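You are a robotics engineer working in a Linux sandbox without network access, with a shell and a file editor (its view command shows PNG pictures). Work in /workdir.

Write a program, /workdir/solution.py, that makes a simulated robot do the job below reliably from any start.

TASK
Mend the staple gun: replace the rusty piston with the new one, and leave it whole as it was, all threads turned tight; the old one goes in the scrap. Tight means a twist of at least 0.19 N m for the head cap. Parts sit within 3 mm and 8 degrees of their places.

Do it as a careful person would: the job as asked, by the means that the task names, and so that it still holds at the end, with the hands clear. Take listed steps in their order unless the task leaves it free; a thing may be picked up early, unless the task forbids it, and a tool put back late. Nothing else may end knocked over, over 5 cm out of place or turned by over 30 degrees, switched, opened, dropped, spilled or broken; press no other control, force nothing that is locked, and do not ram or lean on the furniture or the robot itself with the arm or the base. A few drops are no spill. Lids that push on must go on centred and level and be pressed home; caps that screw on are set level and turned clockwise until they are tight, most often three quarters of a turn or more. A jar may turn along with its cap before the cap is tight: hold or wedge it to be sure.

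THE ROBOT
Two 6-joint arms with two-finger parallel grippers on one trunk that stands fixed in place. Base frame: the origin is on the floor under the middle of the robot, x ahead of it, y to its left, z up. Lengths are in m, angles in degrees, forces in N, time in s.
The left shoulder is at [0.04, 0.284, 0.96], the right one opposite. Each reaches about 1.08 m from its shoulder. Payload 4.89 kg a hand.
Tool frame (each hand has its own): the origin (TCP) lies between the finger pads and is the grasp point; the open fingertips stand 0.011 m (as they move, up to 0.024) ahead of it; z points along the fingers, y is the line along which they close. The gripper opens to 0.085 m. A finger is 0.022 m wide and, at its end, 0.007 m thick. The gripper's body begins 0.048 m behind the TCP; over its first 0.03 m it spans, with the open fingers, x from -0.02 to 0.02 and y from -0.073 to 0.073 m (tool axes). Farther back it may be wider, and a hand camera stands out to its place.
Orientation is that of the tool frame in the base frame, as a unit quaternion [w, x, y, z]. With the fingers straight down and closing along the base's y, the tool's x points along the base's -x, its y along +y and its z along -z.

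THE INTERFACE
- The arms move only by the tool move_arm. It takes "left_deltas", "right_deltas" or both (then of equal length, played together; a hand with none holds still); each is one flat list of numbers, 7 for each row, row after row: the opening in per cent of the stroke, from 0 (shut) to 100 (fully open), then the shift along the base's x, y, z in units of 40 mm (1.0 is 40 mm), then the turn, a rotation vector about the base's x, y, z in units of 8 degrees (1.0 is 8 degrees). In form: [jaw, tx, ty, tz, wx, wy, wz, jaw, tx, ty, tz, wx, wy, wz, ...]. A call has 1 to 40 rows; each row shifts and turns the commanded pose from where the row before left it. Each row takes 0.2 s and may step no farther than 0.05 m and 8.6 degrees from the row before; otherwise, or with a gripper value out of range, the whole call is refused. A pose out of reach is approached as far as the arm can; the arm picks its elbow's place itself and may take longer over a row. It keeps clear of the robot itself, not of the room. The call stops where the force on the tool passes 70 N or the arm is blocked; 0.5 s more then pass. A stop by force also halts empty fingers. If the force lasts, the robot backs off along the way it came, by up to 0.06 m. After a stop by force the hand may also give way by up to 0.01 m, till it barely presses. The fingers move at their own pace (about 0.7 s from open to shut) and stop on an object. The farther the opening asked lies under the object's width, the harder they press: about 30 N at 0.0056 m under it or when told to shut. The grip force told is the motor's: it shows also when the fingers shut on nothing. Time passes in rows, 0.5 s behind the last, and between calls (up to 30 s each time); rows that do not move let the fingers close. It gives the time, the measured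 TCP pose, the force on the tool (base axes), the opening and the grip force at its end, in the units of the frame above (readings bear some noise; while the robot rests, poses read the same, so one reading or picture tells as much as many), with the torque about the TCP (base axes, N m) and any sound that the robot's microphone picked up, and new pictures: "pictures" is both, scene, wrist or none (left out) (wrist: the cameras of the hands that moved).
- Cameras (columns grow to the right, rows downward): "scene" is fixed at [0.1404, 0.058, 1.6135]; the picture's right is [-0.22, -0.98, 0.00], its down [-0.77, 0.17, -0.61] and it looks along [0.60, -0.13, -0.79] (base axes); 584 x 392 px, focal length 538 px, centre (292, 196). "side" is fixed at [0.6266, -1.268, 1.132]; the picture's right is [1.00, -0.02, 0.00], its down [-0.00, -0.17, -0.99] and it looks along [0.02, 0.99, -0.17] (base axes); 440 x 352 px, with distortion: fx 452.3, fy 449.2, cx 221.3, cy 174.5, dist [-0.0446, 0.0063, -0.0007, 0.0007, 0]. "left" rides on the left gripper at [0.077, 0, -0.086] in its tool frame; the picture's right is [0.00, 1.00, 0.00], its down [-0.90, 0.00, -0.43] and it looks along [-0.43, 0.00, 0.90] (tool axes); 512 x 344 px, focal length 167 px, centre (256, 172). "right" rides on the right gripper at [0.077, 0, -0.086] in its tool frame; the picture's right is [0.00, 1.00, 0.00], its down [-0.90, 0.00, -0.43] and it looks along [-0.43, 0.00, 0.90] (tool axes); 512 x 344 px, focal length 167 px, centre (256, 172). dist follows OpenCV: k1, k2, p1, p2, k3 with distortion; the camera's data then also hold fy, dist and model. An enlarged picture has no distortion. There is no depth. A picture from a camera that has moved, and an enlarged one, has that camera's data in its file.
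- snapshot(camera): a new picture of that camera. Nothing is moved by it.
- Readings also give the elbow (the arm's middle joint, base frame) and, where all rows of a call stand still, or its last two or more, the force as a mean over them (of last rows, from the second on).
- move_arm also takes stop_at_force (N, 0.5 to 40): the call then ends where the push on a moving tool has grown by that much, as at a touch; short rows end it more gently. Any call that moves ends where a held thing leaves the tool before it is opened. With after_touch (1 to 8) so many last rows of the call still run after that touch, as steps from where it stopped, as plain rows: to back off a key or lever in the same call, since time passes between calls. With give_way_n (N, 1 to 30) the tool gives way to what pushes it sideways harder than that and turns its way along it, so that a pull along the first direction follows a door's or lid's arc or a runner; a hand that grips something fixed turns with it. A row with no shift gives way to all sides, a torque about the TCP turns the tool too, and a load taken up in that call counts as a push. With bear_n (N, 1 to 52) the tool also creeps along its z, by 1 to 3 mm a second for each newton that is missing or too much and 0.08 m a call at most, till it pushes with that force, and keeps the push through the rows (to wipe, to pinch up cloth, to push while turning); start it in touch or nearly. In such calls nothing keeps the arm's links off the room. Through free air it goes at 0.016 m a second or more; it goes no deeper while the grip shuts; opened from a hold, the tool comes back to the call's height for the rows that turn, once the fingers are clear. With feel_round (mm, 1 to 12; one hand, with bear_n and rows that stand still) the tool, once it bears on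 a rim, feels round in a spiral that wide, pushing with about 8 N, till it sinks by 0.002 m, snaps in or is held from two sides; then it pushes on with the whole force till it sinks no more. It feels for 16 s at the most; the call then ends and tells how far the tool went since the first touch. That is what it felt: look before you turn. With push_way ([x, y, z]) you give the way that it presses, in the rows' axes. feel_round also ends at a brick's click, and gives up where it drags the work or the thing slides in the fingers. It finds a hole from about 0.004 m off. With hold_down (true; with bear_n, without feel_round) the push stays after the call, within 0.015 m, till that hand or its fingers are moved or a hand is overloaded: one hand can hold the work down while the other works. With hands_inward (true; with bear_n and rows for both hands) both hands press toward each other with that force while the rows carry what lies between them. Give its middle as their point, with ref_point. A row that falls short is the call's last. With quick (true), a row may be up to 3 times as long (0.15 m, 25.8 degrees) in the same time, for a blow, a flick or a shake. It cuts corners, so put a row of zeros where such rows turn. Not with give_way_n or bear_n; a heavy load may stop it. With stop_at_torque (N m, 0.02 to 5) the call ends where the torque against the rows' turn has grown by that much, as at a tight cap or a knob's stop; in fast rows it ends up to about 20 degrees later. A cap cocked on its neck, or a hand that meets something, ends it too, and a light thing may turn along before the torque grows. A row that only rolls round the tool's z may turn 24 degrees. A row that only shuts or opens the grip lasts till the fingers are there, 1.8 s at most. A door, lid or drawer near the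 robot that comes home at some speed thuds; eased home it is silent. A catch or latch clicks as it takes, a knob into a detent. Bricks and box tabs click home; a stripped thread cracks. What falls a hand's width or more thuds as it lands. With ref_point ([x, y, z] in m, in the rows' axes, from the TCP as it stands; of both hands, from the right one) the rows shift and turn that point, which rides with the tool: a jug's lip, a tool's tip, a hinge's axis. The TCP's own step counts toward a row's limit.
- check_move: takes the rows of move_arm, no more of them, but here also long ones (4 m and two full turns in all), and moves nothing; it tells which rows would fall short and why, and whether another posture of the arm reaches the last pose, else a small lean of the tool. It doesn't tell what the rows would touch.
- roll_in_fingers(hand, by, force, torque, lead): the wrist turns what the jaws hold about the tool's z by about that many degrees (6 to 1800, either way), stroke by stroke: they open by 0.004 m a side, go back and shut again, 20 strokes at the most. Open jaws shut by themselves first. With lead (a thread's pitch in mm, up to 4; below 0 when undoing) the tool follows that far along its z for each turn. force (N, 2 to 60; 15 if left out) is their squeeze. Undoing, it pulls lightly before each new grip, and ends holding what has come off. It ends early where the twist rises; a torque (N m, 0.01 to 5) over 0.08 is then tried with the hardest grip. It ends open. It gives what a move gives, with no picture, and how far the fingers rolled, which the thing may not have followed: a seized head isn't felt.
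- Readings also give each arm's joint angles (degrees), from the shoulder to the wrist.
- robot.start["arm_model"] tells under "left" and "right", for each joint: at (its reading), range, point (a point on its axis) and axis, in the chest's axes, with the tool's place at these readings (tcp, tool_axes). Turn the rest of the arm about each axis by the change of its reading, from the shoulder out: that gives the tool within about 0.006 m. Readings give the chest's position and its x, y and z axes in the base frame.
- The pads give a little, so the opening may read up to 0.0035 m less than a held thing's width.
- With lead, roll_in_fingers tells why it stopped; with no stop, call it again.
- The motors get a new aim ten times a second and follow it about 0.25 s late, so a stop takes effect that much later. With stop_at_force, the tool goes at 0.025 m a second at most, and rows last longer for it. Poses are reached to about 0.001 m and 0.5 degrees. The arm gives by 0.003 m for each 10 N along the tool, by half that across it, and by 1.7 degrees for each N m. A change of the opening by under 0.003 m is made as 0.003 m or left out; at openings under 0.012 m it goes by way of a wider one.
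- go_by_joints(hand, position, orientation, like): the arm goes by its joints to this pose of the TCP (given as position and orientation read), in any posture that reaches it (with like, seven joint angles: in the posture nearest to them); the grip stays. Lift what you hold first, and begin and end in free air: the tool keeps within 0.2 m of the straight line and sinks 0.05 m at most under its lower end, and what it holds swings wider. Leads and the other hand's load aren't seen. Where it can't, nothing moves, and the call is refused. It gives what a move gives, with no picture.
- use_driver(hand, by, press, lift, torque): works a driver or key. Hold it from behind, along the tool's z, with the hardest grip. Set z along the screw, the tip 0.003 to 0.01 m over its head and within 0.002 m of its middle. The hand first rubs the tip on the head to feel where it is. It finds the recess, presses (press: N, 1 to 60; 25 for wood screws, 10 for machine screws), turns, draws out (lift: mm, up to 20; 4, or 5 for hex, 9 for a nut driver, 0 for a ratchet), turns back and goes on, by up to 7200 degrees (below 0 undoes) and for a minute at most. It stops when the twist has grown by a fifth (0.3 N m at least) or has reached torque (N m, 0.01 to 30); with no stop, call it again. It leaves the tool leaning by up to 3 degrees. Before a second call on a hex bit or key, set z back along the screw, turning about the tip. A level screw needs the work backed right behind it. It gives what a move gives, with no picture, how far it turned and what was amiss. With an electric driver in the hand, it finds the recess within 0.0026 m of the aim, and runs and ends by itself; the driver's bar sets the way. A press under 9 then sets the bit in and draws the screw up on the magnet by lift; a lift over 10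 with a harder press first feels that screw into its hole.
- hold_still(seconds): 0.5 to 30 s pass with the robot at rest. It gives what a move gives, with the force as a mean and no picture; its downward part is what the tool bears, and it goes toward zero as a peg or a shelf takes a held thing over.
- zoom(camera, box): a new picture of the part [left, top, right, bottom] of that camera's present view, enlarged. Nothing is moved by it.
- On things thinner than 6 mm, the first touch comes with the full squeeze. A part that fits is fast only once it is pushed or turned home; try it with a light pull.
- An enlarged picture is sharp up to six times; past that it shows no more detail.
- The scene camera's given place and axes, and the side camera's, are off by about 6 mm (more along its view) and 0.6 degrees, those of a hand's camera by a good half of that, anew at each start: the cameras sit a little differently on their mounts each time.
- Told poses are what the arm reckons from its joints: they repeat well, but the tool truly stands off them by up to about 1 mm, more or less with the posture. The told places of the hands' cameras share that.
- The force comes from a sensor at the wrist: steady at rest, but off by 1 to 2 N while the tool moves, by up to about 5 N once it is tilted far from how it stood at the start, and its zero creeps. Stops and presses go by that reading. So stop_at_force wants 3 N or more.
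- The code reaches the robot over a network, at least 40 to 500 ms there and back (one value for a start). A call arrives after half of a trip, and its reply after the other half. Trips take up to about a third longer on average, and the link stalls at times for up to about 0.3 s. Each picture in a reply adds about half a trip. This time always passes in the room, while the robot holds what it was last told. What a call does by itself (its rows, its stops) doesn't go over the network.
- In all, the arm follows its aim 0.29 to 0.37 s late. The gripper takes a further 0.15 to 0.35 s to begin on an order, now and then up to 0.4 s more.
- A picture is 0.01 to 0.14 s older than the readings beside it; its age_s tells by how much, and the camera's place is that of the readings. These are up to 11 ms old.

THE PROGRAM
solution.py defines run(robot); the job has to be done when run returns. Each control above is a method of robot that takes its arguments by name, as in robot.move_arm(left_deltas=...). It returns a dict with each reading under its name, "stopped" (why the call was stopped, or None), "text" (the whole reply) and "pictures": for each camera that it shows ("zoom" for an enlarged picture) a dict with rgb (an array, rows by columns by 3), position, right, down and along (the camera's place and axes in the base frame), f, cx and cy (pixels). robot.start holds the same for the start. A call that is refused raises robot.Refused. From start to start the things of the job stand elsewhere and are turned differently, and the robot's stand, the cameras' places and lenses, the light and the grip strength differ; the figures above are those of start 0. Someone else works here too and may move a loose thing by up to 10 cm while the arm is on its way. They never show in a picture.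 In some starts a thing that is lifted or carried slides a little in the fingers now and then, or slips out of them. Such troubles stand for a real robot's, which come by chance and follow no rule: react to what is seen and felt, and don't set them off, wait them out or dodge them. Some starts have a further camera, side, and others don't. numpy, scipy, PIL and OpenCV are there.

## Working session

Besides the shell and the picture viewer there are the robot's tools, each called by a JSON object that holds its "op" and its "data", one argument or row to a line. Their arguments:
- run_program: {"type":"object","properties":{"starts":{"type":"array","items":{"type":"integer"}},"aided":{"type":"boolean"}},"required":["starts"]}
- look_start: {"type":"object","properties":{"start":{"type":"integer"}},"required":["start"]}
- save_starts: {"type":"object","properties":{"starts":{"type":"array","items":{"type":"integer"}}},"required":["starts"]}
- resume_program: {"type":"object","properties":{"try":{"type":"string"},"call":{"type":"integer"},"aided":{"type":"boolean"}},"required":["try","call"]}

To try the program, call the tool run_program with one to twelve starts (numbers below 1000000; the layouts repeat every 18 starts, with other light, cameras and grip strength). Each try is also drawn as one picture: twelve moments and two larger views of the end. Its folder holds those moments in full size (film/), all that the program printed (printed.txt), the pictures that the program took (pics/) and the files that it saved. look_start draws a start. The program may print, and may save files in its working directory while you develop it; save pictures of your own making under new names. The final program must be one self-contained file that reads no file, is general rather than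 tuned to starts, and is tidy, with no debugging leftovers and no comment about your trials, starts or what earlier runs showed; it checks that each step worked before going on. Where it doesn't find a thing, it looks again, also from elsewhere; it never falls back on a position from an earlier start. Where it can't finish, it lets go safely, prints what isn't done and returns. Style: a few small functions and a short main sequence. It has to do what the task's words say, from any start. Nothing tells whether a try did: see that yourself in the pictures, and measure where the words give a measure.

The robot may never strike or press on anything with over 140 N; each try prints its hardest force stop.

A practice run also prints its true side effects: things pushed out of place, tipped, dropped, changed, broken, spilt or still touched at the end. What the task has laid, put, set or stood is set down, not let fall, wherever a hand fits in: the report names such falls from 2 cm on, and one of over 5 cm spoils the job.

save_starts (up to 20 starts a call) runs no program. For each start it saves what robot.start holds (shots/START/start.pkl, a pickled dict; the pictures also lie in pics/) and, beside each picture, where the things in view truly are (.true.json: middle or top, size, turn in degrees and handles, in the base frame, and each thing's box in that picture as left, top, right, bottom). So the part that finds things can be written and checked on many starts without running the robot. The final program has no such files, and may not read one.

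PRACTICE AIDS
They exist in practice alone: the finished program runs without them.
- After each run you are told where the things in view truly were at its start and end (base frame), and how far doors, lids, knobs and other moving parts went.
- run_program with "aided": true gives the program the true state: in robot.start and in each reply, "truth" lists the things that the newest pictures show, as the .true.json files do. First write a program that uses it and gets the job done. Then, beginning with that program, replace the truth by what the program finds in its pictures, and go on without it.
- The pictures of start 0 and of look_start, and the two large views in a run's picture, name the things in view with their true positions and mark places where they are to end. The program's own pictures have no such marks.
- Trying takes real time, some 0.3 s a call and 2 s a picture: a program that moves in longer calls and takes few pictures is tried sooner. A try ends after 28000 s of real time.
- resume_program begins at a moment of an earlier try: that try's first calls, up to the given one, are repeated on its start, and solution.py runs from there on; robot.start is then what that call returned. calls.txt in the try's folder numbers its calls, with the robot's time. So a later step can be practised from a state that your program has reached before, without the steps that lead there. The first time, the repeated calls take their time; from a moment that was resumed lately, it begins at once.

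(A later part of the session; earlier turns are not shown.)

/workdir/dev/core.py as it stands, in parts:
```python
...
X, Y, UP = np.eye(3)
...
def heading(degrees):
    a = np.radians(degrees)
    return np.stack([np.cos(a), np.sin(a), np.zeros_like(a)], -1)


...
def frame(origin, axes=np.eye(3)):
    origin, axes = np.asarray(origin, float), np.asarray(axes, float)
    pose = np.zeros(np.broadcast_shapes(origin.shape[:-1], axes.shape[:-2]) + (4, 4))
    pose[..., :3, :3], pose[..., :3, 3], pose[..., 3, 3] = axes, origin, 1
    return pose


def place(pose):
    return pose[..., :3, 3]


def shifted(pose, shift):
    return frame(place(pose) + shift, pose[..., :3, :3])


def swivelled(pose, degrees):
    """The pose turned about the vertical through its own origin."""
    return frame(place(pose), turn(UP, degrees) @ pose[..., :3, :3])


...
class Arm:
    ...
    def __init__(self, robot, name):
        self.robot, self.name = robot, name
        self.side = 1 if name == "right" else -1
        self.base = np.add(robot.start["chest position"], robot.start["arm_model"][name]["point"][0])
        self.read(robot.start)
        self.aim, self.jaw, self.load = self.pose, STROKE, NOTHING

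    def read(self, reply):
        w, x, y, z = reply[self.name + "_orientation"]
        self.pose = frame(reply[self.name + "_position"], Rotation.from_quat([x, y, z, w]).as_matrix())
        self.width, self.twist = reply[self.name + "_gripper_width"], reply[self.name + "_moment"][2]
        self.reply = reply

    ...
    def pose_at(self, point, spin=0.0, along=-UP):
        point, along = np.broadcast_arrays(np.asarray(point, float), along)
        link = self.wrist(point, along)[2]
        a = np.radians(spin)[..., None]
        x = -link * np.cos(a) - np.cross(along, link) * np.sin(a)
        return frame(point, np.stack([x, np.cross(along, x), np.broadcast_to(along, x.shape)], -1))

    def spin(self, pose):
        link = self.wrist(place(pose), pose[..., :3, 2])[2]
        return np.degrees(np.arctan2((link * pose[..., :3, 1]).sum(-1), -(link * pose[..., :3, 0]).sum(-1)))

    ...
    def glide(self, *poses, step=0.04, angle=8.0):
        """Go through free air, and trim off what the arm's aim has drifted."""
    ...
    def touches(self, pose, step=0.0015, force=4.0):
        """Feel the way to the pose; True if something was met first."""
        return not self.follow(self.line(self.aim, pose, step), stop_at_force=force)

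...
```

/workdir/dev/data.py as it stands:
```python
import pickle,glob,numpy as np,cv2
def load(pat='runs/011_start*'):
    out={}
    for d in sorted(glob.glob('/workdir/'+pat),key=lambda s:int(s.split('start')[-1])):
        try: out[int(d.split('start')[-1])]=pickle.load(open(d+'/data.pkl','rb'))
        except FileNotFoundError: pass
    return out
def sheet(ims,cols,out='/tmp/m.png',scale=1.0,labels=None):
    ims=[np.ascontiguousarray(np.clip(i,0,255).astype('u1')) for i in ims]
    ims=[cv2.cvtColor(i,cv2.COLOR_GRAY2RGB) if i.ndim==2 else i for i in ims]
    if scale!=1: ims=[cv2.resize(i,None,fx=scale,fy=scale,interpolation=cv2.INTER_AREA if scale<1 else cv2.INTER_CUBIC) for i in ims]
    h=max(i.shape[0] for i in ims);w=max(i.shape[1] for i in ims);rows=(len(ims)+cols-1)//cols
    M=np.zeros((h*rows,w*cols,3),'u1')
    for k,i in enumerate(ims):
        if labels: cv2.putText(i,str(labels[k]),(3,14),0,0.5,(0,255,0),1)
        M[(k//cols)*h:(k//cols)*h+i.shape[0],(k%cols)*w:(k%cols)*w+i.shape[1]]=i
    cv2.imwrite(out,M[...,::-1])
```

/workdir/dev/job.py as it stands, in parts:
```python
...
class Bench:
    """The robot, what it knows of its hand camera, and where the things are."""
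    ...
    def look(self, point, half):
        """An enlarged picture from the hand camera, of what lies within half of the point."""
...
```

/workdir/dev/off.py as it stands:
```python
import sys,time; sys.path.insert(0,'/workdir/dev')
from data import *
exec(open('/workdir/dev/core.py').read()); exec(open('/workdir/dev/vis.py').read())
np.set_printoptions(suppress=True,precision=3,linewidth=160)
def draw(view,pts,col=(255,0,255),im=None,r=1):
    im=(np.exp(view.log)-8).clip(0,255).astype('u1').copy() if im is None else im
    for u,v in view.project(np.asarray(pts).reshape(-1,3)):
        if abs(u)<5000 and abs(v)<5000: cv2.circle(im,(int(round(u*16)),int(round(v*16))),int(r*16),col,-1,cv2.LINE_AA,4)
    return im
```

{"op": "run_program", "data": {
  "starts": [0],
  "aided": true
}}

```text
start 0: the program ran to its end; ended at 0 s after 0 calls; force stops 0; side effects: none; picture: runs/012_start0/film.png
truly, at the start (base frame, m): new piston middle [0.561, -0.024, 0.75], turned 20.0 degrees; head cap middle [0.649, -0.001, 0.907], turned -45.0 degrees; scrap top [0.807, -0.267, 0.744], turned -44.0 degrees; piston holder middle [0.491, 0.096, 0.779], turned -39.0 degrees
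truly, at the end (base frame, m): new piston middle [0.561, -0.024, 0.75], turned 20.0 degrees; head cap middle [0.649, -0.001, 0.907], turned -45.0 degrees; scrap top [0.807, -0.267, 0.744], turned -44.0 degrees; piston holder middle [0.491, 0.096, 0.779], turned -39.0 degrees
 File "solution.py", line 474, in find_gun
    return park(other, bench.things)
  File "solution.py", line 458, in park
    travel(arm, arm.pose_at(arm.base + [0.32, -0.14 * arm.side, 0.24]), things)
    ~~~~~~^^^^^^^^^^^^^^^^^^^^^^^^^^^^^^^^^^^^^^^^^^^^^^^^^^^^^^^^^^^^^^^^^^^^^
  File "solution.py", line 240, in travel
    if room(arm, ends, things, arm.jaw, arm.load).min() > 0.01:
       ~~~~^^^^^^^^^^^^^^^^^^^^^^^^^^^^^^^^^^^^^^
  File "solution.py", line 218, in room
    balls = np.r_[hand_balls(opening), load]
                  ~~~~~~~~~~^^^^^^^^^
  File "solution.py", line 200, in hand_balls
    outer = np.interp(behind, [0, 0.015, 0.035, 0.045, 0.085], np.r_[opening / 2 + [0.007, 0.013, 0.016, 0.03], 0.07])
                                                                     ~~~~~~~~~~~~^~~~~~~~~~~~~~~~~~~~~~~~~~~~~
TypeError: unsupported operand type(s) for +: 'float' and 'list'

calls 0 cpu 0
```

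```bash
cd /workdir; sed -i 's/np.r_\[opening \/ 2 + \[0.007, 0.013, 0.016, 0.03\], 0.07\]/[*np.add(opening \/ 2, [0.007, 0.013, 0.016, 0.03]), 0.07]/' dev/core.py
cat > mk <<'E'
#!/bin/sh
cd /workdir; cat dev/core.py dev/vis.py dev/job.py dev/dbg.py > solution.py; python3 -m pyflakes solution.py 2>/dev/null; python3 -c "import ast;ast.parse(open('solution.py').read())"
E
chmod +x mk; ./mk
```

```text
(no output)
```

{"op": "run_program", "data": {
  "starts": [0],
  "aided": true
}}

```text
start 0: the program ran to its end; ended at 274 s after 152 calls; force stops 0; side effects: wgun piston is still touched; picture: runs/013_start0/film.png
truly, at the start (base frame, m): new piston middle [0.561, -0.024, 0.75], turned 20.0 degrees; head cap middle [0.649, -0.001, 0.907], turned -45.0 degrees; scrap top [0.807, -0.267, 0.744], turned -44.0 degrees; piston holder middle [0.491, 0.096, 0.779], turned -39.0 degrees
truly, at the end (base frame, m): new piston middle [0.65, -0.001, 0.903], turned -125.0 degrees; head valve middle [0.508, 0.24, 0.753], turned -29.0 degrees; valve spring middle [0.508, 0.24, 0.768], turned -29.0 degrees; head cap middle [0.608, 0.14, 0.765], turned 77.0 degrees; rusty piston middle [0.795, -0.256, 0.754], turned -135.0 degrees; scrap top [0.807, -0.267, 0.744], turned -44.0 degrees; leaflet middle [0.829, 0.131, 0.873], turned -62.0 degrees; piston holder middle [0.491, 0.096, 0.779], turned -39.0 degrees; scrap tray middle [0.807, -0.267, 0.755], turned -44.0 degrees
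Not done: the new piston does not go in
calls 152 cpu 6
```

```bash
cd /workdir; cut -c1-190 runs/013_start0/log.txt | head -175
```

```text
     truth new piston [0.561, -0.024, 0.75] 20.0 83
     truth head cap [0.649, -0.001, 0.907] -45.0 0
  1 t4 l n12 j100 [0.3793 0.5594 1.1996] F [ 0.5 -0.6  0.8] Mz 0.0 w 0.0851 g 0.0
  2 t6 r n6 j100 [ 0.6839 -0.1478  1.17  ] F [ 0.6 -0.2  0.1] Mz -0.01 w 0.0851 g 0.1
     truth piston holder [0.491, 0.096, 0.779] -39.0 0
     truth leaflet [0.829, 0.131, 0.873] -62.0 0
  5 t8 r n6 j100 [ 0.6021 -0.0349  1.1706] F [-0.2 -0.2 -0.3] Mz -0.02 w 0.0851 g 0.0
  8 t10 r n6 j100 [0.5209 0.0799 1.1701] F [ 0.5 -0.6 -0.2] Mz 0.0 w 0.0851 g 0.1
     truth scrap tray [0.807, -0.267, 0.755] -44.0 0
  11 t12 r n5 j100 [0.6172 0.0308 1.0215] F [-0.4 -0.2  0.6] Mz 0.0 w 0.0851 g 0.1
  13 t14 r n3 j100 [ 0.6746 -0.0505  1.022 ] F [0.3 0.  0.5] Mz -0.02 w 0.0851 g 0.1
  15 t18 r n16 j100 [ 0.6463 -0.0076  0.9771] F [ 0.3 -0.6  0. ] Mz 0.0 w 0.0851 g 0.0
  17 t25 r n31 j100 [ 0.646  -0.0077  0.9775] F [ 0.3 -0.5  0.7] Mz 0.0 w 0.0851 g 0.0
  19 t29 r n16 j100 [ 0.6459 -0.0078  0.9775] F [-0.2  0.   0.9] Mz -0.03 w 0.0851 g 0.1
  21 t30 r n3 j100 [ 0.6483 -0.0028  0.9753] F [ 0.2 -0.7  0.2] Mz 0.0 w 0.0851 g 0.0
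  22 t32 r n2 j0 [ 0.6484 -0.0028  0.9754] F [ 0.2 -0.8  0.3] Mz -0.01 w 0.0 g 23.8
  23 t33 r n1 j0 [ 0.6485 -0.0028  0.9626] F [0.2 0.1 0.6] Mz 0.0 w 0.0 g 24.3
  24 t37 r n24 j0 stop_at_force=4.0 [ 0.6485 -0.0027  0.9558] F [-0.4 -0.5  1. ] Mz 0.0 w 0.0 g 24.3 stopped in row 17 (right hand): the force on the tool changed by as much as was asked; th
  25 t38 r n1 j0 [ 0.6486 -0.0026  0.9745] F [-0.1 -0.7  0.1] Mz -0.02 w 0.0 g 24.0
  26 t40 r n2 j100 [ 0.6482 -0.0026  0.9756] F [ 0.9 -1.  -0.7] Mz -0.01 w 0.0851 g 0.1
#26 leaflet [0.804  0.1168 0.7403] 0.8739
#26 tray [ 0.8059 -0.2643  0.7403] 0.8937
#26 holder [0.4903 0.0957 0.7403] 0.9953
#26 new piston [0.5519 0.0032 0.7542] 0.7158
  27 t44 r n7 j100 [0.5442 0.1498 0.9806] F [-0.1 -0.1  0.2] Mz 0.0 w 0.0851 g 0.0
#28 holder [0.4881 0.0967 0.7403] 1.0502
  29 t47 r n6 j100 [0.6187 0.0415 0.9797] F [-0.3  0.8  0.4] Mz 0.01 w 0.0851 g 0.1
#30 new piston [0.5519 0.0035 0.7542] 0.9309
  31 t49 r n2 j35 [0.6186 0.0417 0.9797] F [0.  0.5 0.7] Mz 0.01 w 0.0301 g 0.0
  32 t52 r n15 j35 [0.5445 0.026  0.8057] F [-0.8 -0.1  0.4] Mz 0.02 w 0.0301 g 0.0
#33 pre new piston [0.5519 0.0035 0.7542] 0.0000
  34 t55 r n9 j35 stop_at_force=6 [0.5444 0.0259 0.7706] F [-0.1 -0.1  1. ] Mz 0.0 w 0.0301 g 0.0
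     truth new piston [0.562, -0.024, 0.751] 19.0 84
  35 t57 r n2 j0 [0.5444 0.0259 0.7706] F [ 0.  -0.1  1.1] Mz -0.01 w 0.0136 g 30.1
     truth new piston [0.488, 0.098, 0.886] -42.0 1
  36 t61 r n20 j0 [0.4773 0.0893 0.9416] F [ 1.1 -1.8  0.8] Mz 0.25 w 0.0136 g 29.2
#37 held leaning [0.4886 0.0977 0.9162] 0.0000
     truth new piston [0.488, 0.098, 0.874] -42.0 1
  38 t62 r n1 j0 [0.477  0.089  0.9291] F [ 1.6 -1.2 -1.2] Mz 0.22 w 0.0136 g 30.3
     truth new piston [0.488, 0.097, 0.867] -42.0 1
  39 t65 r n40 j0 stop_at_force=4.0 [0.4769 0.0884 0.922 ] F [ 2.2 -2.1  0.6] Mz 0.36 w 0.0136 g 29.8 stopped in row 8 (right hand): the force on the tool changed by as much as was asked; th
#39 insert new piston [0.4769 0.0884 0.922 ] 0.0743
     truth new piston [0.488, 0.097, 0.871] -42.0 1
  40 t65 r n1 j0 [0.4766 0.0885 0.9262] F [ 1.8 -2.1 -0.1] Mz 0.29 w 0.0136 g 29.6
     truth new piston [0.492, 0.097, 0.871] -42.0 1
  41 t66 r n1 j0 [0.4811 0.0888 0.9258] F [ 1.3 -1.2 -0.5] Mz 0.19 w 0.0136 g 30.2
     truth new piston [0.492, 0.097, 0.811] -42.0 1
  42 t75 r n40 j0 stop_at_force=4.0 [0.4809 0.0883 0.8659] F [ 1.3 -1.2 -0.1] Mz 0.2 w 0.0136 g 30.4
     truth new piston [0.492, 0.096, 0.793] -42.0 1
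  43 t78 r n16 j0 stop_at_force=4.0 [0.4811 0.0878 0.8484] F [ 1.  -1.6  0.6] Mz 0.21 w 0.0136 g 30.2 stopped in row 15 (right hand): the force on the tool changed by as much as was asked; t
#43 insert new piston [0.4811 0.0878 0.8484] 0.0007
  44 t80 r n2 j35 [0.4811 0.0888 0.8484] F [ 1.3 -1.   0.2] Mz 0.17 w 0.0297 g 0.0
  45 t81 r n2 j35 [0.4816 0.0888 0.8885] F [ 2.4 -1.9 -0.5] Mz 0.35 w 0.0297 g 0.1
  46 t83 r n2 j82 [0.4816 0.0888 0.8886] F [ 2.3 -1.3 -0.4] Mz 0.29 w 0.0696 g 0.1
  47 t89 r n29 j82 [ 0.649  -0.0007  0.9622] F [ 0.4  0.7 -0.2] Mz 0.0 w 0.0696 g 0.0
  48 t92 r n12 j82 stop_at_force=6 [ 0.6489 -0.0005  0.9168] F [0.2 0.3 0.3] Mz -0.02 w 0.0696 g 0.1
  49 t94 r n2 j40 [ 0.6492 -0.0007  0.9171] F [ 2.  -0.6  0.9] Mz 0.0 w 0.0511 g 30.1
     truth head cap [0.649, -0.001, 0.908] -108.0 0
  50 t98 r n16 j40 [ 0.6488 -0.0014  0.9184] F [-0.1 -3.5  0.5] Mz -0.06 w 0.0508 g 29.8
  51 t100 r n11 j40 stop_at_force=5 [ 0.6488 -0.0015  0.9184] F [ 1.3  0.  -0.5] Mz 0.0 w 0.0508 g 29.8 stopped in row 8 (right hand): the force on the tool changed by as much as was asked; 
  52 t102 r n2 j82 [ 0.6493 -0.0004  0.9186] F [ 0.1  0.1 -0.1] Mz 0.01 w 0.07 g 0.1
  53 t106 r n16 j82 [ 0.6487 -0.0005  0.9172] F [ 1.   0.7 -0.4] Mz 0.0 w 0.07 g 0.0
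  54 t107 r n2 j40 [ 0.6494 -0.0008  0.9174] F [ 2.3 -1.1  0.1] Mz -0.03 w 0.0514 g 30.1
     truth head cap [0.649, -0.001, 0.91] -168.0 0
  55 t111 r n16 j40 [ 0.6496 -0.0016  0.9185] F [ 1.6 -3.7  0.4] Mz -0.06 w 0.0514 g 29.4
  56 t113 r n11 j40 stop_at_force=5 [ 0.6496 -0.0016  0.9185] F [ 0.1 -0.4 -0.5] Mz 0.02 w 0.0514 g 29.5 stopped in row 7 (right hand): the force on the tool changed by as much as was asked;
  57 t114 r n2 j82 [ 0.6489 -0.0005  0.9185] F [-0.3 -0.1 -0.1] Mz -0.02 w 0.07 g 0.1
  58 t118 r n16 j82 [ 0.6487 -0.0004  0.9186] F [ 0.7  0.5 -0.3] Mz -0.02 w 0.07 g 0.0
  59 t120 r n2 j40 [ 0.6493 -0.0009  0.9189] F [ 2.9 -1.2  0.2] Mz -0.03 w 0.0522 g 30.0
     truth head cap [0.649, -0.001, 0.911] 132.0 0
  60 t124 r n16 j40 [ 0.6498 -0.0013  0.9201] F [ 1.7 -2.9 -0.6] Mz -0.06 w 0.0522 g 29.9
  61 t126 r n11 j40 stop_at_force=5 [ 0.6498 -0.0013  0.9202] F [ 0.2 -0.3 -0.5] Mz 0.02 w 0.0522 g 29.6 stopped in row 7 (right hand): the force on the tool changed by as much as was asked;
  62 t127 r n2 j82 [ 0.6488 -0.0004  0.9202] F [ 0.2  0.  -0.6] Mz 0.0 w 0.07 g 0.1
  63 t131 r n16 j82 [ 0.6477 -0.0005  0.9205] F [0.1 0.8 0.5] Mz 0.0 w 0.07 g 0.1
  64 t133 r n2 j40 [ 0.6488 -0.0015  0.9209] F [ 4.2 -2.8  1.7] Mz 0.02 w 0.0508 g 29.6
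     truth head cap [0.649, -0.001, 0.912] 72.0 0
  65 t137 r n16 j40 [ 0.6481 -0.0011  0.9217] F [ 2.9 -1.2 -0.3] Mz -0.03 w 0.0508 g 30.3
     truth head cap [0.647, 0.0, 0.917] 72.0 0
  66 t140 r n11 j40 stop_at_force=5 [ 0.6474 -0.0006  0.927 ] F [ 1.1 -0.4 -1. ] Mz -0.04 w 0.0508 g 29.9
     truth head cap [0.608, 0.14, 0.78] 77.0 0
  67 t144 r n15 j40 [0.6079 0.14   0.7903] F [ 0.2  0.8 -0.8] Mz -0.02 w 0.0508 g 29.3
     truth head cap [0.608, 0.14, 0.765] 77.0 0
  68 t148 r n22 j40 stop_at_force=4.0 [0.6078 0.1397 0.775 ] F [0.6 0.3 0.3] Mz -0.01 w 0.0508 g 30.1 stopped in row 19 (right hand): the force on the tool changed by as much as was asked; t
#68 down cap [0.6078 0.1397 0.791 ] 0.0007
  69 t150 r n2 j82 [0.6078 0.1397 0.775 ] F [0.5 0.5 0.6] Mz -0.01 w 0.07 g 0.0
  70 t151 r n2 j82 [0.6075 0.1397 0.8154] F [ 0.1 -0.1 -0.2] Mz -0.04 w 0.0703 g 0.0
  71 t152 r n2 j60 [0.6075 0.1397 0.8154] F [ 0.5 -0.2 -0.1] Mz -0.03 w 0.0511 g 0.0
  72 t157 r n20 j60 [ 0.648  -0.001   0.9503] F [0.3 0.4 0.6] Mz 0.02 w 0.0511 g 0.0
     truth head valve [0.649, -0.001, 0.903] -45.0 0
     truth valve spring [0.649, -0.001, 0.918] -45.0 0
#73 pre valve [ 0.6489 -0.0012  0.9103] 0.0000
  74 t159 r n9 j60 stop_at_force=6 [ 0.6483 -0.0011  0.9147] F [ 0.5  1.  -0.3] Mz 0.01 w 0.0511 g 0.1
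     truth head valve [0.649, -0.001, 0.904] -45.0 0
  75 t162 r n2 j31 [ 0.6483 -0.0011  0.9149] F [ 0.4  0.8 -0.4] Mz 0.01 w 0.0339 g 29.3
     truth head valve [0.509, 0.239, 0.769] -29.0 0
     truth valve spring [0.509, 0.239, 0.783] -29.0 0
  76 t165 r n12 j31 [0.5082 0.2391 0.7802] F [ 0.7  0.7 -0.2] Mz 0.0 w 0.0339 g 29.2
     truth head valve [0.508, 0.24, 0.754] -29.0 0
     truth valve spring [0.508, 0.24, 0.768] -29.0 0
  77 t169 r n21 j31 stop_at_force=4.0 [0.5078 0.2391 0.7647] F [-0.1  0.6  0.3] Mz -0.01 w 0.0339 g 29.4 stopped in row 19 (right hand): the force on the tool changed by as much as was asked
#77 down valve [0.5078 0.2391 0.7592] -0.0011
     truth head valve [0.508, 0.24, 0.753] -29.0 0
  78 t171 r n2 j60 [0.5078 0.2391 0.7647] F [0.4 0.5 0.2] Mz 0.0 w 0.0508 g 0.1
  79 t172 r n2 j60 [0.5076 0.239  0.8049] F [ 0.9  0.2 -0.7] Mz -0.05 w 0.0508 g 0.1
  80 t174 r n2 j35 [0.5076 0.239  0.8049] F [ 0.6  0.2 -0.7] Mz -0.04 w 0.0301 g 0.1
  81 t177 r n10 j35 [ 0.6408 -0.009   0.952 ] F [ 1.3 -0.7 -0.1] Mz 0.13 w 0.0301 g 0.0
     truth rusty piston [0.649, -0.001, 0.855] -45.0 0
#82 pre rusty piston [ 0.6489 -0.0012  0.8843] 0.0000
  83 t180 r n9 j35 stop_at_force=6 [ 0.6409 -0.0091  0.9174] F [ 2.  -0.7  0.1] Mz 0.18 w 0.0301 g 0.0
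  84 t181 r n2 j0 [ 0.6409 -0.0091  0.9174] F [ 1.9 -1.1  0.4] Mz 0.19 w 0.014 g 29.7
     truth rusty piston [0.797, -0.255, 0.769] -135.0 83
     truth brown swatch [1.169, -0.571, 0.756] -45.0 0
  85 t187 r n23 j0 [ 0.8401 -0.2978  0.7879] F [ 0.4  0.1 -0.9] Mz 0.04 w 0.014 g 29.9
     truth rusty piston [0.797, -0.255, 0.755] -135.0 85
  86 t191 r n21 j0 stop_at_force=4.0 [ 0.8401 -0.2978  0.7725] F [0.5 0.3 0.3] Mz 0.08 w 0.014 g 29.8 stopped in row 19 (right hand): the force on the tool changed by as much as was asked; t
#86 down rusty piston [ 0.8183 -0.2763  0.7569] -0.0011
     truth rusty piston [0.795, -0.256, 0.754] -135.0 83
  87 t193 r n2 j35 [ 0.8401 -0.2978  0.7725] F [ 0.6  0.5 -0.1] Mz 0.08 w 0.0304 g 0.0
  88 t194 r n2 j35 [ 0.8402 -0.2975  0.8125] F [ 1.   0.2 -1.7] Mz 0.08 w 0.0304 g 0.0
  89 t195 r n2 j35 [ 0.8402 -0.2975  0.8125] F [ 0.9 -0.8 -1.1] Mz 0.01 w 0.0304 g 0.0
  90 t199 r n18 j35 [0.4924 0.0958 0.8907] F [0.8 0.6 0.1] Mz -0.03 w 0.0304 g 0.0
#91 pre new piston [0.4923 0.0963 0.823 ] 0.0000
  92 t202 r n9 j35 stop_at_force=6 [0.4927 0.0959 0.855 ] F [0.3 0.9 0.3] Mz 0.01 w 0.0304 g 0.0
     truth new piston [0.492, 0.095, 0.793] -42.0 0
  93 t204 r n2 j0 [0.4928 0.0959 0.8551] F [ 0.2  0.8 -0.1] Mz 0.01 w 0.0136 g 29.5
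     truth new piston [0.648, -0.002, 0.954] -125.0 0
  94 t207 r n15 j0 [ 0.6483 -0.0025  1.0165] F [ 0.2  0.4 -0.6] Mz -0.01 w 0.0136 g 30.2
#95 held new piston [ 0.6482 -0.0023  0.985 ] 0.0000
     truth new piston [0.649, -0.001, 0.904] -125.0 0
  96 t208 r n2 j0 [ 0.6489 -0.0017  0.9659] F [0.7 0.1 0.7] Mz -0.01 w 0.0136 g 29.5
     truth new piston [0.649, -0.001, 0.899] -125.0 0
  97 t210 r n37 j0 stop_at_force=4.0 [ 0.6491 -0.0019  0.9616] F [ 0.5 -0.2  1. ] Mz 0.0 w 0.0136 g 29.9 stopped in row 6 (right hand): the force on the tool changed by as much as was asked;
#97 insert new piston [ 0.6491 -0.0019  0.9616] 0.0458
     truth new piston [0.648, 0.0, 0.903] -125.0 0
  98 t211 r n1 j0 [ 0.6484 -0.0006  0.9653] F [ 0.5 -0.2 -1. ] Mz -0.02 w 0.0136 g 29.9
     truth new piston [0.65, -0.001, 0.903] -125.0 0
  99 t212 r n1 j0 [ 0.6505 -0.0012  0.9655] F [ 0.   0.5 -0.8] Mz -0.02 w 0.0136 g 29.9
     truth new piston [0.65, 0.0, 0.899] -125.0 0
  100 t214 r n37 j0 stop_at_force=4.0 [ 0.6502 -0.001   0.9616] F [0.1 0.7 0.8] Mz 0.02 w 0.0136 g 29.8 stopped in row 6 (right hand): the force on the tool changed by as much as was asked; 
#100 insert new piston [ 0.6502 -0.001   0.9616] 0.0458
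     truth new piston [0.65, -0.001, 0.903] -125.0 0
  101 t215 r n1 j0 [ 0.6505 -0.001   0.9657] F [ 0.7  0.5 -0.7] Mz -0.01 w 0.0136 g 29.5
     truth new piston [0.649, -0.001, 0.903] -125.0 0
  102 t216 r n1 j0 [ 0.6495 -0.0007  0.9656] F [ 0.3  0.2 -0.9] Mz -0.01 w 0.0136 g 30.1
     truth new piston [0.649, -0.001, 0.899] -125.0 0
  103 t217 r n37 j0 stop_at_force=4.0 [ 0.6494 -0.0012  0.9616] F [0.7 0.1 0.2] Mz 0.0 w 0.0136 g 29.8 stopped in row 6 (right hand): the force on the tool changed by as much as was asked; t
#103 insert new piston [ 0.6494 -0.0012  0.9616] 0.0458
     truth new piston [0.65, 0.002, 0.903] -125.0 0
  104 t218 r n1 j0 [0.6502 0.0008 0.9655] F [ 0.7  1.2 -1. ] Mz -0.01 w 0.0136 g 29.8
     truth new piston [0.648, 0.001, 0.903] -125.0 0
  105 t219 r n1 j0 [0.6478 0.0002 0.9656] F [ 1.1  0.3 -0.2] Mz -0.01 w 0.0136 g 29.9
     truth new piston [0.649, 0.0, 0.899] -125.0 2
  106 t221 r n37 j0 stop_at_force=4.0 [0.648  0.0002 0.9616] F [0.9 0.3 1. ] Mz 0.0 w 0.0136 g 29.8 stopped in row 5 (right hand): the force on the tool changed by as much as was asked; the 
#106 insert new piston [0.648  0.0002 0.9616] 0.0458
     truth new piston [0.649, -0.001, 0.903] -125.0 2
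  107 t222 r n1 j0 [0.6482 0.0001 0.9656] F [ 1.1 -0.3 -0.4] Mz -0.01 w 0.0136 g 30.0
     truth new piston [0.648, -0.002, 0.903] -125.0 2
  108 t222 r n1 j0 [ 0.6477 -0.0011  0.9653] F [ 0.6  0.3 -0.9] Mz -0.01 w 0.0136 g 29.9
     truth new piston [0.648, -0.001, 0.899] -125.0 2
  109 t224 r n37 j0 stop_at_force=4.0 [ 0.6472 -0.0009  0.9615] F [0.3 0.7 0.2] Mz -0.01 w 0.0136 g 29.9 stopped in row 5 (right hand): the force on the tool changed by as much as was asked;
#109 insert new piston [ 0.6472 -0.0009  0.9615] 0.0457
     truth new piston [0.648, -0.001, 0.903] -125.0 1
  110 t225 r n1 j0 [ 0.648  -0.001   0.9655] F [ 0.9  0.2 -0.2] Mz -0.02 w 0.0136 g 29.3
     truth new piston [0.649, -0.002, 0.903] -125.0 1
  111 t226 r n1 j0 [ 0.6488 -0.0023  0.9656] F [ 0.1  0.4 -0.6] Mz -0.02 w 0.0136 g 29.9
     truth new piston [0.649, -0.002, 0.899] -125.0 0
  112 t228 r n37 j0 stop_at_force=4.0 [ 0.6488 -0.0022  0.9615] F [-0.3  1.   0.4] Mz -0.01 w 0.0136 g 29.6 stopped in row 5 (right hand): the force on the tool changed by as much as was ask
#112 insert new piston [ 0.6488 -0.0022  0.9615] 0.0457
     truth new piston [0.648, -0.003, 0.903] -125.0 1
  113 t228 r n1 j0 [ 0.6477 -0.0025  0.9651] F [ 1.1  0.4 -0.4] Mz -0.02 w 0.0136 g 29.4
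     truth new piston [0.65, -0.003, 0.904] -125.0 1
  114 t229 r n1 j0 [ 0.6497 -0.0029  0.9664] F [ 0.5  0.5 -0.1] Mz -0.01 w 0.0136 g 29.8
     truth new piston [0.649, -0.002, 0.899] -125.0 0
  115 t231 r n37 j0 stop_at_force=4.0 [ 0.6496 -0.0026  0.9615] F [0.4 0.6 0.7] Mz -0.01 w 0.0136 g 30.1 stopped in row 5 (right hand): the force on the tool changed by as much as was asked;
#115 insert new piston [ 0.6496 -0.0026  0.9615] 0.0457
```

View /workdir/runs/013_start0/film.png

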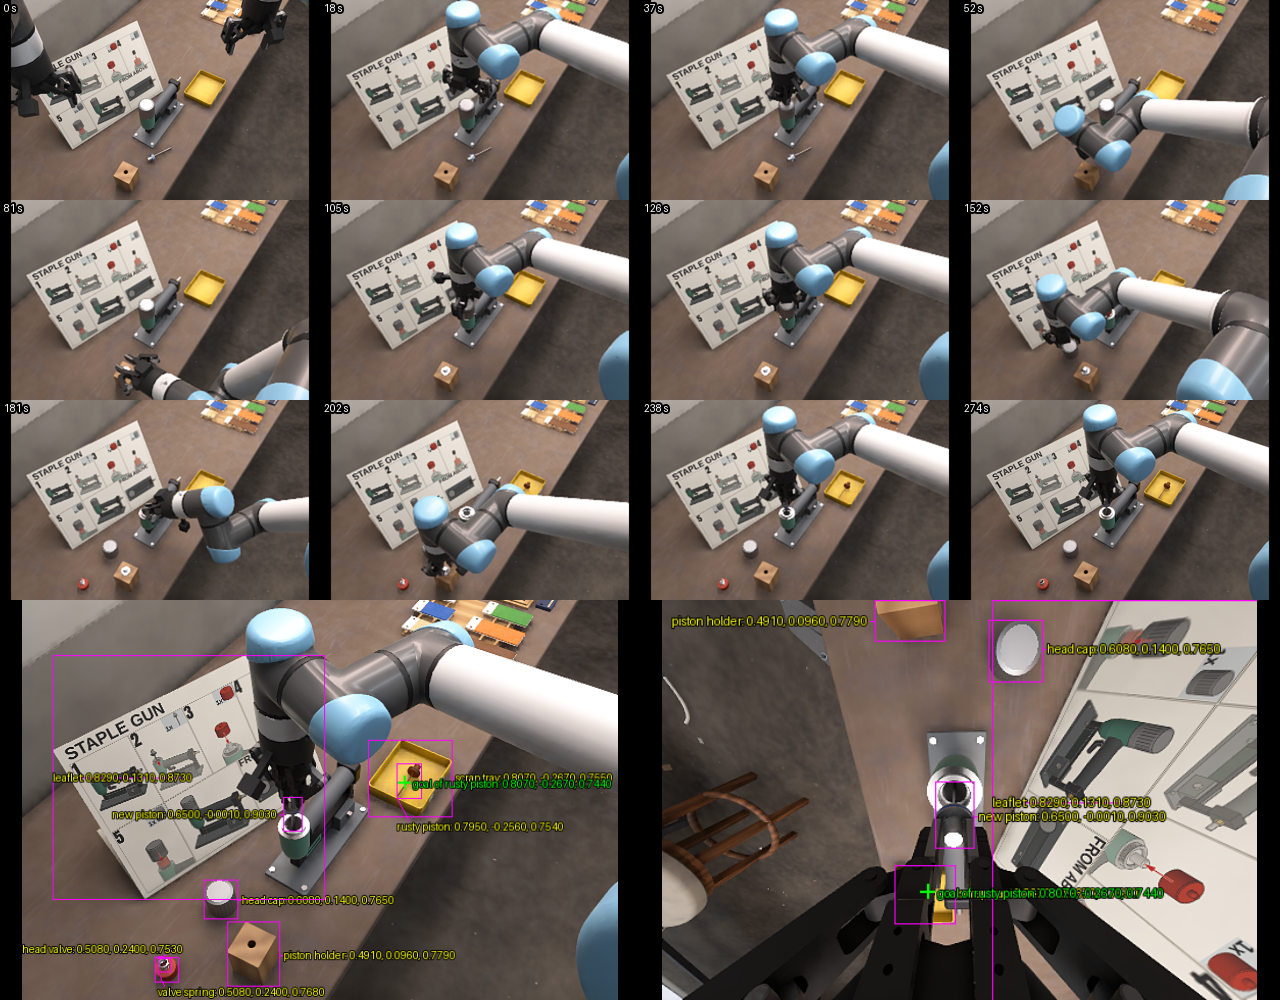

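```bash
cd /workdir; cp solution.py /tmp/sol_full.py; cat dev/core.py dev/vis.py dev/job.py > solution.py; cat >> solution.py <<'E'
def run(robot):
    import pickle
    b=Bench.__new__(Bench)
    robot.start['arm_model']=pickle.load(open('/workdir/shots/0/start.pkl','rb'))['arm_model'] if 'arm_model' not in robot.start else robot.start['arm_model']
    Bench.__init__(b,robot);a=b.arm=b.arms[1];a.jaw=0.085
    b.mount=np.r_[4.3e-3,1.3e-3,2.7e-3,np.radians([-0.126,-0.236,0.095])]
    g=np.array([0.649,-0.0012,0.85])
    a.glide(shifted(a.aim,0.2*UP))
    for dx in (0.077,0.06):
        p=a.pose_at(g+0.09*UP,0)@frame([-dx,0,0])
        a.glide(shifted(p,0.08*UP),p)
        b.look(g,0.02)
E

```

```text
(no output)
```

{"op": "resume_program", "data": {
  "try": "013_start0",
  "call": 89,
  "aided": true
}}

```text
start 0: the program crashed; ended at 198 s after 2 calls; force stops 0; side effects: none; picture: runs/014_start0/film.png
truly, at the start (base frame, m): new piston middle [0.561, -0.024, 0.75], turned 20.0 degrees; head cap middle [0.649, -0.001, 0.907], turned -45.0 degrees; scrap top [0.807, -0.267, 0.744], turned -44.0 degrees; piston holder middle [0.491, 0.096, 0.779], turned -39.0 degrees
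truly, at the end (base frame, m): new piston middle [0.492, 0.096, 0.793], turned -42.0 degrees; head valve middle [0.508, 0.24, 0.753], turned -29.0 degrees; valve spring middle [0.508, 0.24, 0.768], turned -29.0 degrees; head cap middle [0.608, 0.14, 0.765], turned 77.0 degrees; rusty piston middle [0.795, -0.256, 0.754], turned -135.0 degrees; scrap top [0.807, -0.267, 0.744], turned -44.0 degrees; scrap tray middle [0.807, -0.267, 0.755], turned -44.0 degrees; leaflet middle [0.829, 0.131, 0.873], turned -62.0 degrees
Traceback (most recent call last):
  File "solution.py", line 823, in run
    a.glide(shifted(a.aim,0.2*UP))
    ~~~~~~~^^^^^^^^^^^^^^^^^^^^^^^
  File "solution.py", line 160, in glide
    raise Trouble(f"the {self.name} arm fell short")
<run_path>.Trouble: the right arm fell short
```

```bash
cd /workdir; sed -i 's/a.glide(shifted(a.aim,0.2\*UP))/a.glide(shifted(a.aim,0.06*UP),a.pose_at([0.7,-0.2,1.0]))/' solution.py
```

```text
(no output)
```

{"op": "resume_program", "data": {
  "try": "013_start0",
  "call": 89,
  "aided": true
}}

```text
start 0: the program ran to its end; ended at 202 s after 5 calls; force stops 0; side effects: none; picture: runs/015_start0/film.png
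truly, at the start (base frame, m): new piston middle [0.561, -0.024, 0.75], turned 20.0 degrees; head cap middle [0.649, -0.001, 0.907], turned -45.0 degrees; scrap top [0.807, -0.267, 0.744], turned -44.0 degrees; piston holder middle [0.491, 0.096, 0.779], turned -39.0 degrees
truly, at the end (base frame, m): new piston middle [0.492, 0.096, 0.793], turned -42.0 degrees; head valve middle [0.508, 0.24, 0.753], turned -29.0 degrees; valve spring middle [0.508, 0.24, 0.768], turned -29.0 degrees; head cap middle [0.608, 0.14, 0.765], turned 77.0 degrees; rusty piston middle [0.795, -0.256, 0.754], turned -135.0 degrees; scrap top [0.807, -0.267, 0.744], turned -44.0 degrees; leaflet middle [0.829, 0.131, 0.873], turned -62.0 degrees; piston holder middle [0.491, 0.096, 0.779], turned -39.0 degrees; scrap tray middle [0.807, -0.267, 0.755], turned -44.0 degrees
```

```bash
cd /workdir; ls runs/015_start0/pics; cat > /tmp/v7.py <<'E'
exec(open('/workdir/dev/off.py').read())
ims=[cv2.imread(f)[...,::-1] for f in sorted(glob.glob('/workdir/runs/015_start0/pics/*zoom*.png'))]
ims=[255*(i/255.)**0.6 for i in ims]
N=pickle.load(open('/workdir/runs/013_start0/notes.pkl','rb'))
ims+=[n['picture']['rgb'] for n in N[2:]]
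sheet(ims,3,labels=['bore','bore']+[n['tag'] for n in N[2:]])
E
python3 /tmp/v7.py
```

```text
118_zoom.json
118_zoom.png
120_zoom.json
120_zoom.png
```

View /tmp/m.png

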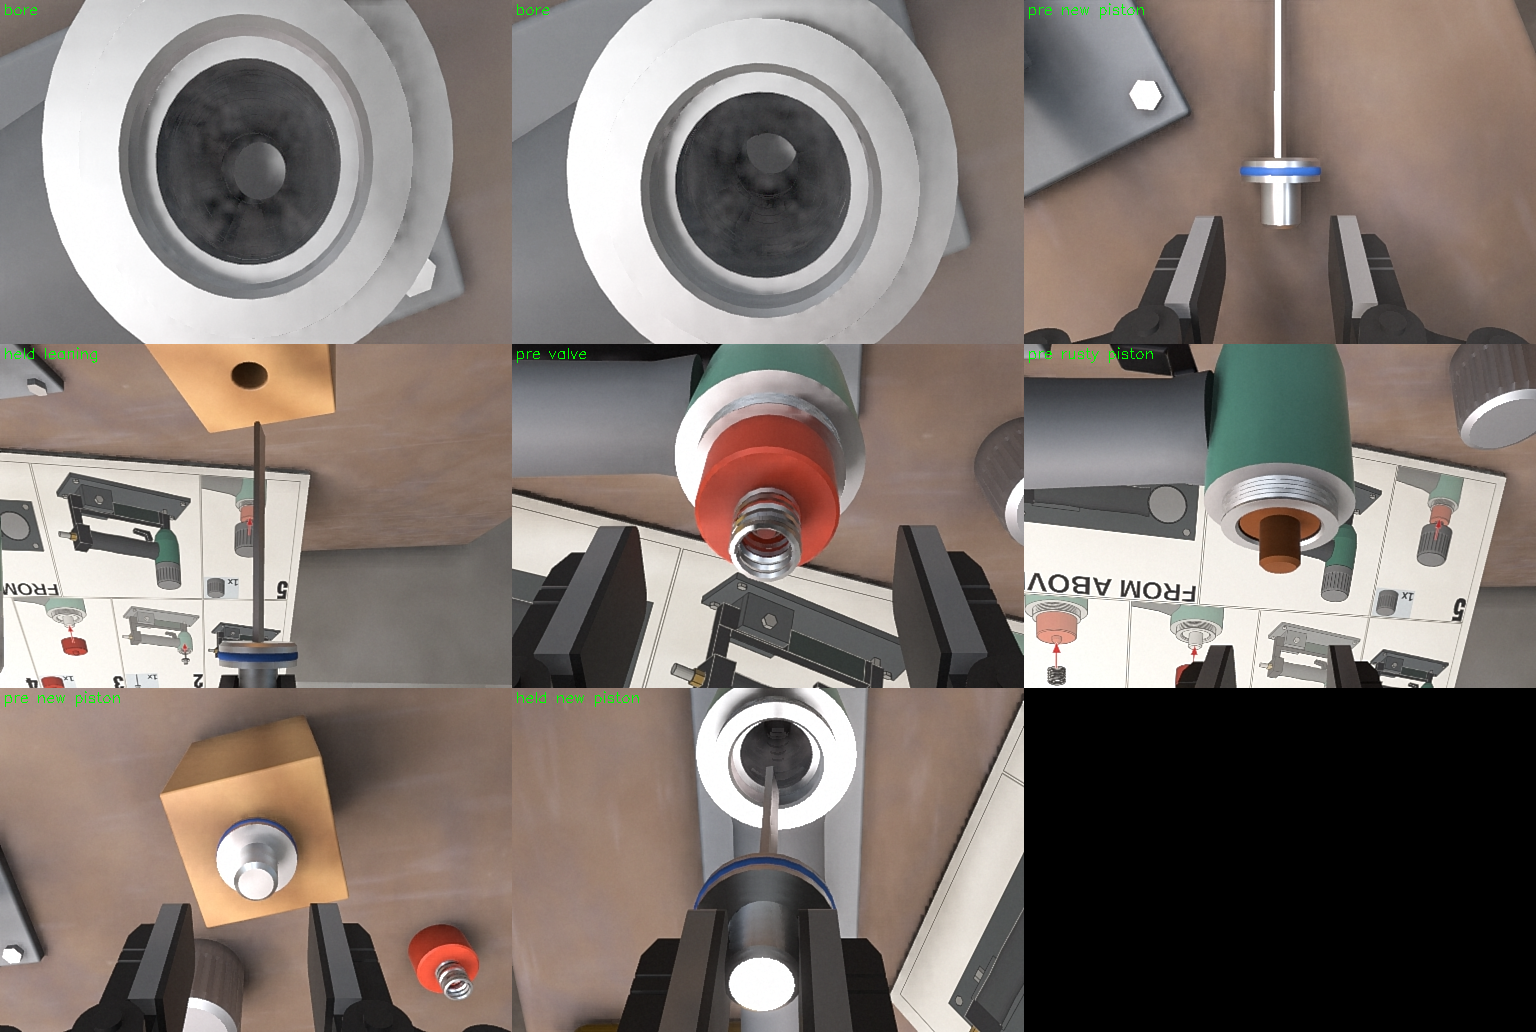

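```bash
cd /workdir; cat dev/core.py dev/vis.py dev/job.py > solution.py; cat >> solution.py <<'E'
def run(robot):
    import pickle
    np.set_printoptions(suppress=True,precision=1)
    robot.start['arm_model']=pickle.load(open('/workdir/shots/0/start.pkl','rb'))['arm_model'] if 'arm_model' not in robot.start else robot.start['arm_model']
    b=Bench(robot);a=b.arm=b.arms[1];a.jaw=0.0
    g=np.array([0.6489,-0.0012,0.966])
    p0=frame(g,a.pose[:3,:3])
    print('spin',a.spin(p0))
    u,w=heading(-45),heading(45)
    def tryit(yaw,du,dw):
        p=shifted(swivelled(p0,yaw),(du*u+dw*w)/1000)
        a.glide(p);e0=(place(a.pose)-g)*1000
        hit=a.touches(shifted(p,-0.014*UP),step=0.001)
        e=(place(a.pose)-g)*1000
        t=[t for t in a.reply['truth'] if t['name']=='new piston'][0]
        print(yaw,du,dw,'|',np.array([e0@u,e0@w]),np.array([e@u,e@w,e[2]]),'HIT' if hit else 'in',t['yaw'],t['tilt'],a.reply['right_wrist_force'])
        a.glide(p)
    for yaw in (80,70,65,60,50,35,90,95,100,110): tryit(yaw,0,0)
    for du in (-3,-2,-1,1,2,3): tryit(80,du,0)
    for dw in (-3,-2,-1,1,2,3): tryit(80,0,dw)
E

```

```text
(no output)
```

{"op": "resume_program", "data": {
  "try": "013_start0",
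  "call": 96,
  "aided": true
}}

```text
start 0: the program ran to its end; ended at 324 s after 66 calls; force stops 0; side effects: wgun piston is still touched; picture: runs/016_start0/film.png
truly, at the start (base frame, m): new piston middle [0.561, -0.024, 0.75], turned 20.0 degrees; head cap middle [0.649, -0.001, 0.907], turned -45.0 degrees; scrap top [0.807, -0.267, 0.744], turned -44.0 degrees; piston holder middle [0.491, 0.096, 0.779], turned -39.0 degrees
truly, at the end (base frame, m): new piston middle [0.65, 0.0, 0.904], turned -44.0 degrees; head valve middle [0.508, 0.24, 0.753], turned -29.0 degrees; valve spring middle [0.508, 0.24, 0.768], turned -29.0 degrees; head cap middle [0.608, 0.14, 0.765], turned 77.0 degrees; rusty piston middle [0.795, -0.256, 0.754], turned -135.0 degrees; scrap top [0.807, -0.267, 0.744], turned -44.0 degrees; leaflet middle [0.829, 0.131, 0.873], turned -62.0 degrees; piston holder middle [0.491, 0.096, 0.779], turned -39.0 degrees; scrap tray middle [0.807, -0.267, 0.755], turned -44.0 degrees
spin 69.90981090079376
80 0 0 | [ 0.6 -0. ] [  0.6   0.1 -13.4] in -45.0 0 [0.7, 0.9, 0.0]
70 0 0 | [-0.3 -0.3] [  0.2  -0.6 -13.5] in -55.0 0 [0.3, -0.1, -0.1]
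65 0 0 | [ 0.4 -0.2] [ 0.4 -0.  -7.1] HIT -60.0 0 [0.8, 0.2, 0.8]
60 0 0 | [-0.4 -0.4] [-0.   0.3 -6.9] HIT -65.0 1 [1.1, -0.3, 1.0]
50 0 0 | [-0.3  0. ] [-0.1  0.  -6.2] HIT -75.0 1 [0.8, 0.2, 0.4]
35 0 0 | [-0.4  0.1] [ 0.1 -0.2 -5.2] HIT -90.0 1 [1.0, 0.9, 0.0]
90 0 0 | [-0.6 -0.5] [  0.2  -0.5 -14.5] in -35.0 1 [-0.3, 0.5, -0.1]
95 0 0 | [-0.4  0.4] [ 0.2  0.2 -7.2] HIT -30.0 1 [1.5, 0.0, 0.7]
100 0 0 | [ 0.6 -0.3] [-0.1 -0.1 -6.9] HIT -25.0 0 [0.2, 1.2, 1.1]
110 0 0 | [-0.1  0.1] [-0.2 -0.2 -6.4] HIT -15.0 0 [0.6, 0.2, 0.8]
80 -3 0 | [-3.1 -0.4] [ -2.6  -0.2 -13.4] in -44.0 1 [0.9, -0.5, -0.3]
80 -2 0 | [-1.8  0.3] [ -1.8   0.1 -13.3] in -44.0 1 [-0.1, 0.4, 0.0]
80 -1 0 | [-1.   0.3] [ -1.1  -0.1 -13.1] in -44.0 1 [0.4, 0.1, 0.4]
80 1 0 | [1.3 0.3] [  0.6   0.1 -12.8] in -44.0 1 [-0.3, 0.7, 0.6]
80 2 0 | [ 1.9 -0.2] [  1.9   0.1 -12.3] in -44.0 1 [0.3, 0.6, -0.4]
80 3 0 | [ 3.3 -0.1] [  2.8   0.2 -12.5] in -44.0 1 [-0.2, 1.0, 0.5]
80 0 -3 | [ 0.4 -3. ] [ -0.   -2.5 -14.3] in -44.0 2 [1.0, -1.1, 0.4]
80 0 -2 | [-0.2 -2.9] [  0.6  -2.1 -14.5] in -44.0 2 [0.5, -0.2, 0.6]
80 0 -1 | [ 0.3 -1.3] [ -0.2  -1.3 -13.8] in -44.0 2 [0.5, 0.3, 0.3]
80 0 1 | [-0.2  0.9] [ -0.1   1.3 -13.6] in -44.0 0 [0.7, 0.0, 0.3]
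80 0 2 | [0.1 1.3] [ -0.1   1.7 -14.2] in -44.0 0 [0.7, 0.4, 0.8]
80 0 3 | [0.1 3.1] [  0.3   3.  -14.2] in -44.0 1 [0.1, -0.1, 0.2]
```

```bash
cd /workdir; ls -l --time-style=full-iso runs/012_start0 runs/013_start0 runs/016_start0 | cut -c30-; ls -l --time-style=full-iso mk solution.py; ls runs/013_start0/pics | wc -l; grep -h "stopped in" runs/013_start0/log.txt | head -1 | cut -c100-
```

```text
96 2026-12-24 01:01:09.614264106 +0000 film
76 1970-01-01 00:00:00.000000000 +0000 film.png
 0 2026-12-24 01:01:02.750264414 +0000 log.txt
 5 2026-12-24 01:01:03.191990268 +0000 notes.pkl
96 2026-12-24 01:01:02.153965137 +0000 pics
15 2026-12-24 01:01:03.186264395 +0000 printed.txt
95 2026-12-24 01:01:01.625194887 +0000 solution.py



948 1970-01-01 00:00:00.000000000 +0000 calls.txt
096 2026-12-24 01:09:04.938242760 +0000 film
036 1970-01-01 00:00:00.000000000 +0000 film.png
250 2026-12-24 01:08:38.415308382 +0000 log.txt
827 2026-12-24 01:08:38.420271349 +0000 notes.pkl
096 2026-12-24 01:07:05.274737684 +0000 pics
 56 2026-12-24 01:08:38.415308382 +0000 printed.txt
698 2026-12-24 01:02:12.775758954 +0000 solution.py



158 1970-01-01 00:00:00.000000000 +0000 calls.txt
096 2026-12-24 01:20:56.458210806 +0000 film
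121 1970-01-01 00:00:00.000000000 +0000 film.png
521 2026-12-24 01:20:27.983799957 +0000 printed.txt
288 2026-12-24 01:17:18.702877680 +0000 solution.py
-rwxr-xr-x 1 agent agent   194 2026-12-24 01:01:22.361183229 +0000 mk
-rw-r--r-- 1 agent agent 38288 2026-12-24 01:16:58.870640374 +0000 solution.py
46
3 stopped in row 17 (right hand): the force on the tool changed by as much as was asked; the commanded pose now lies on the row's line, as far along as the tool got
```

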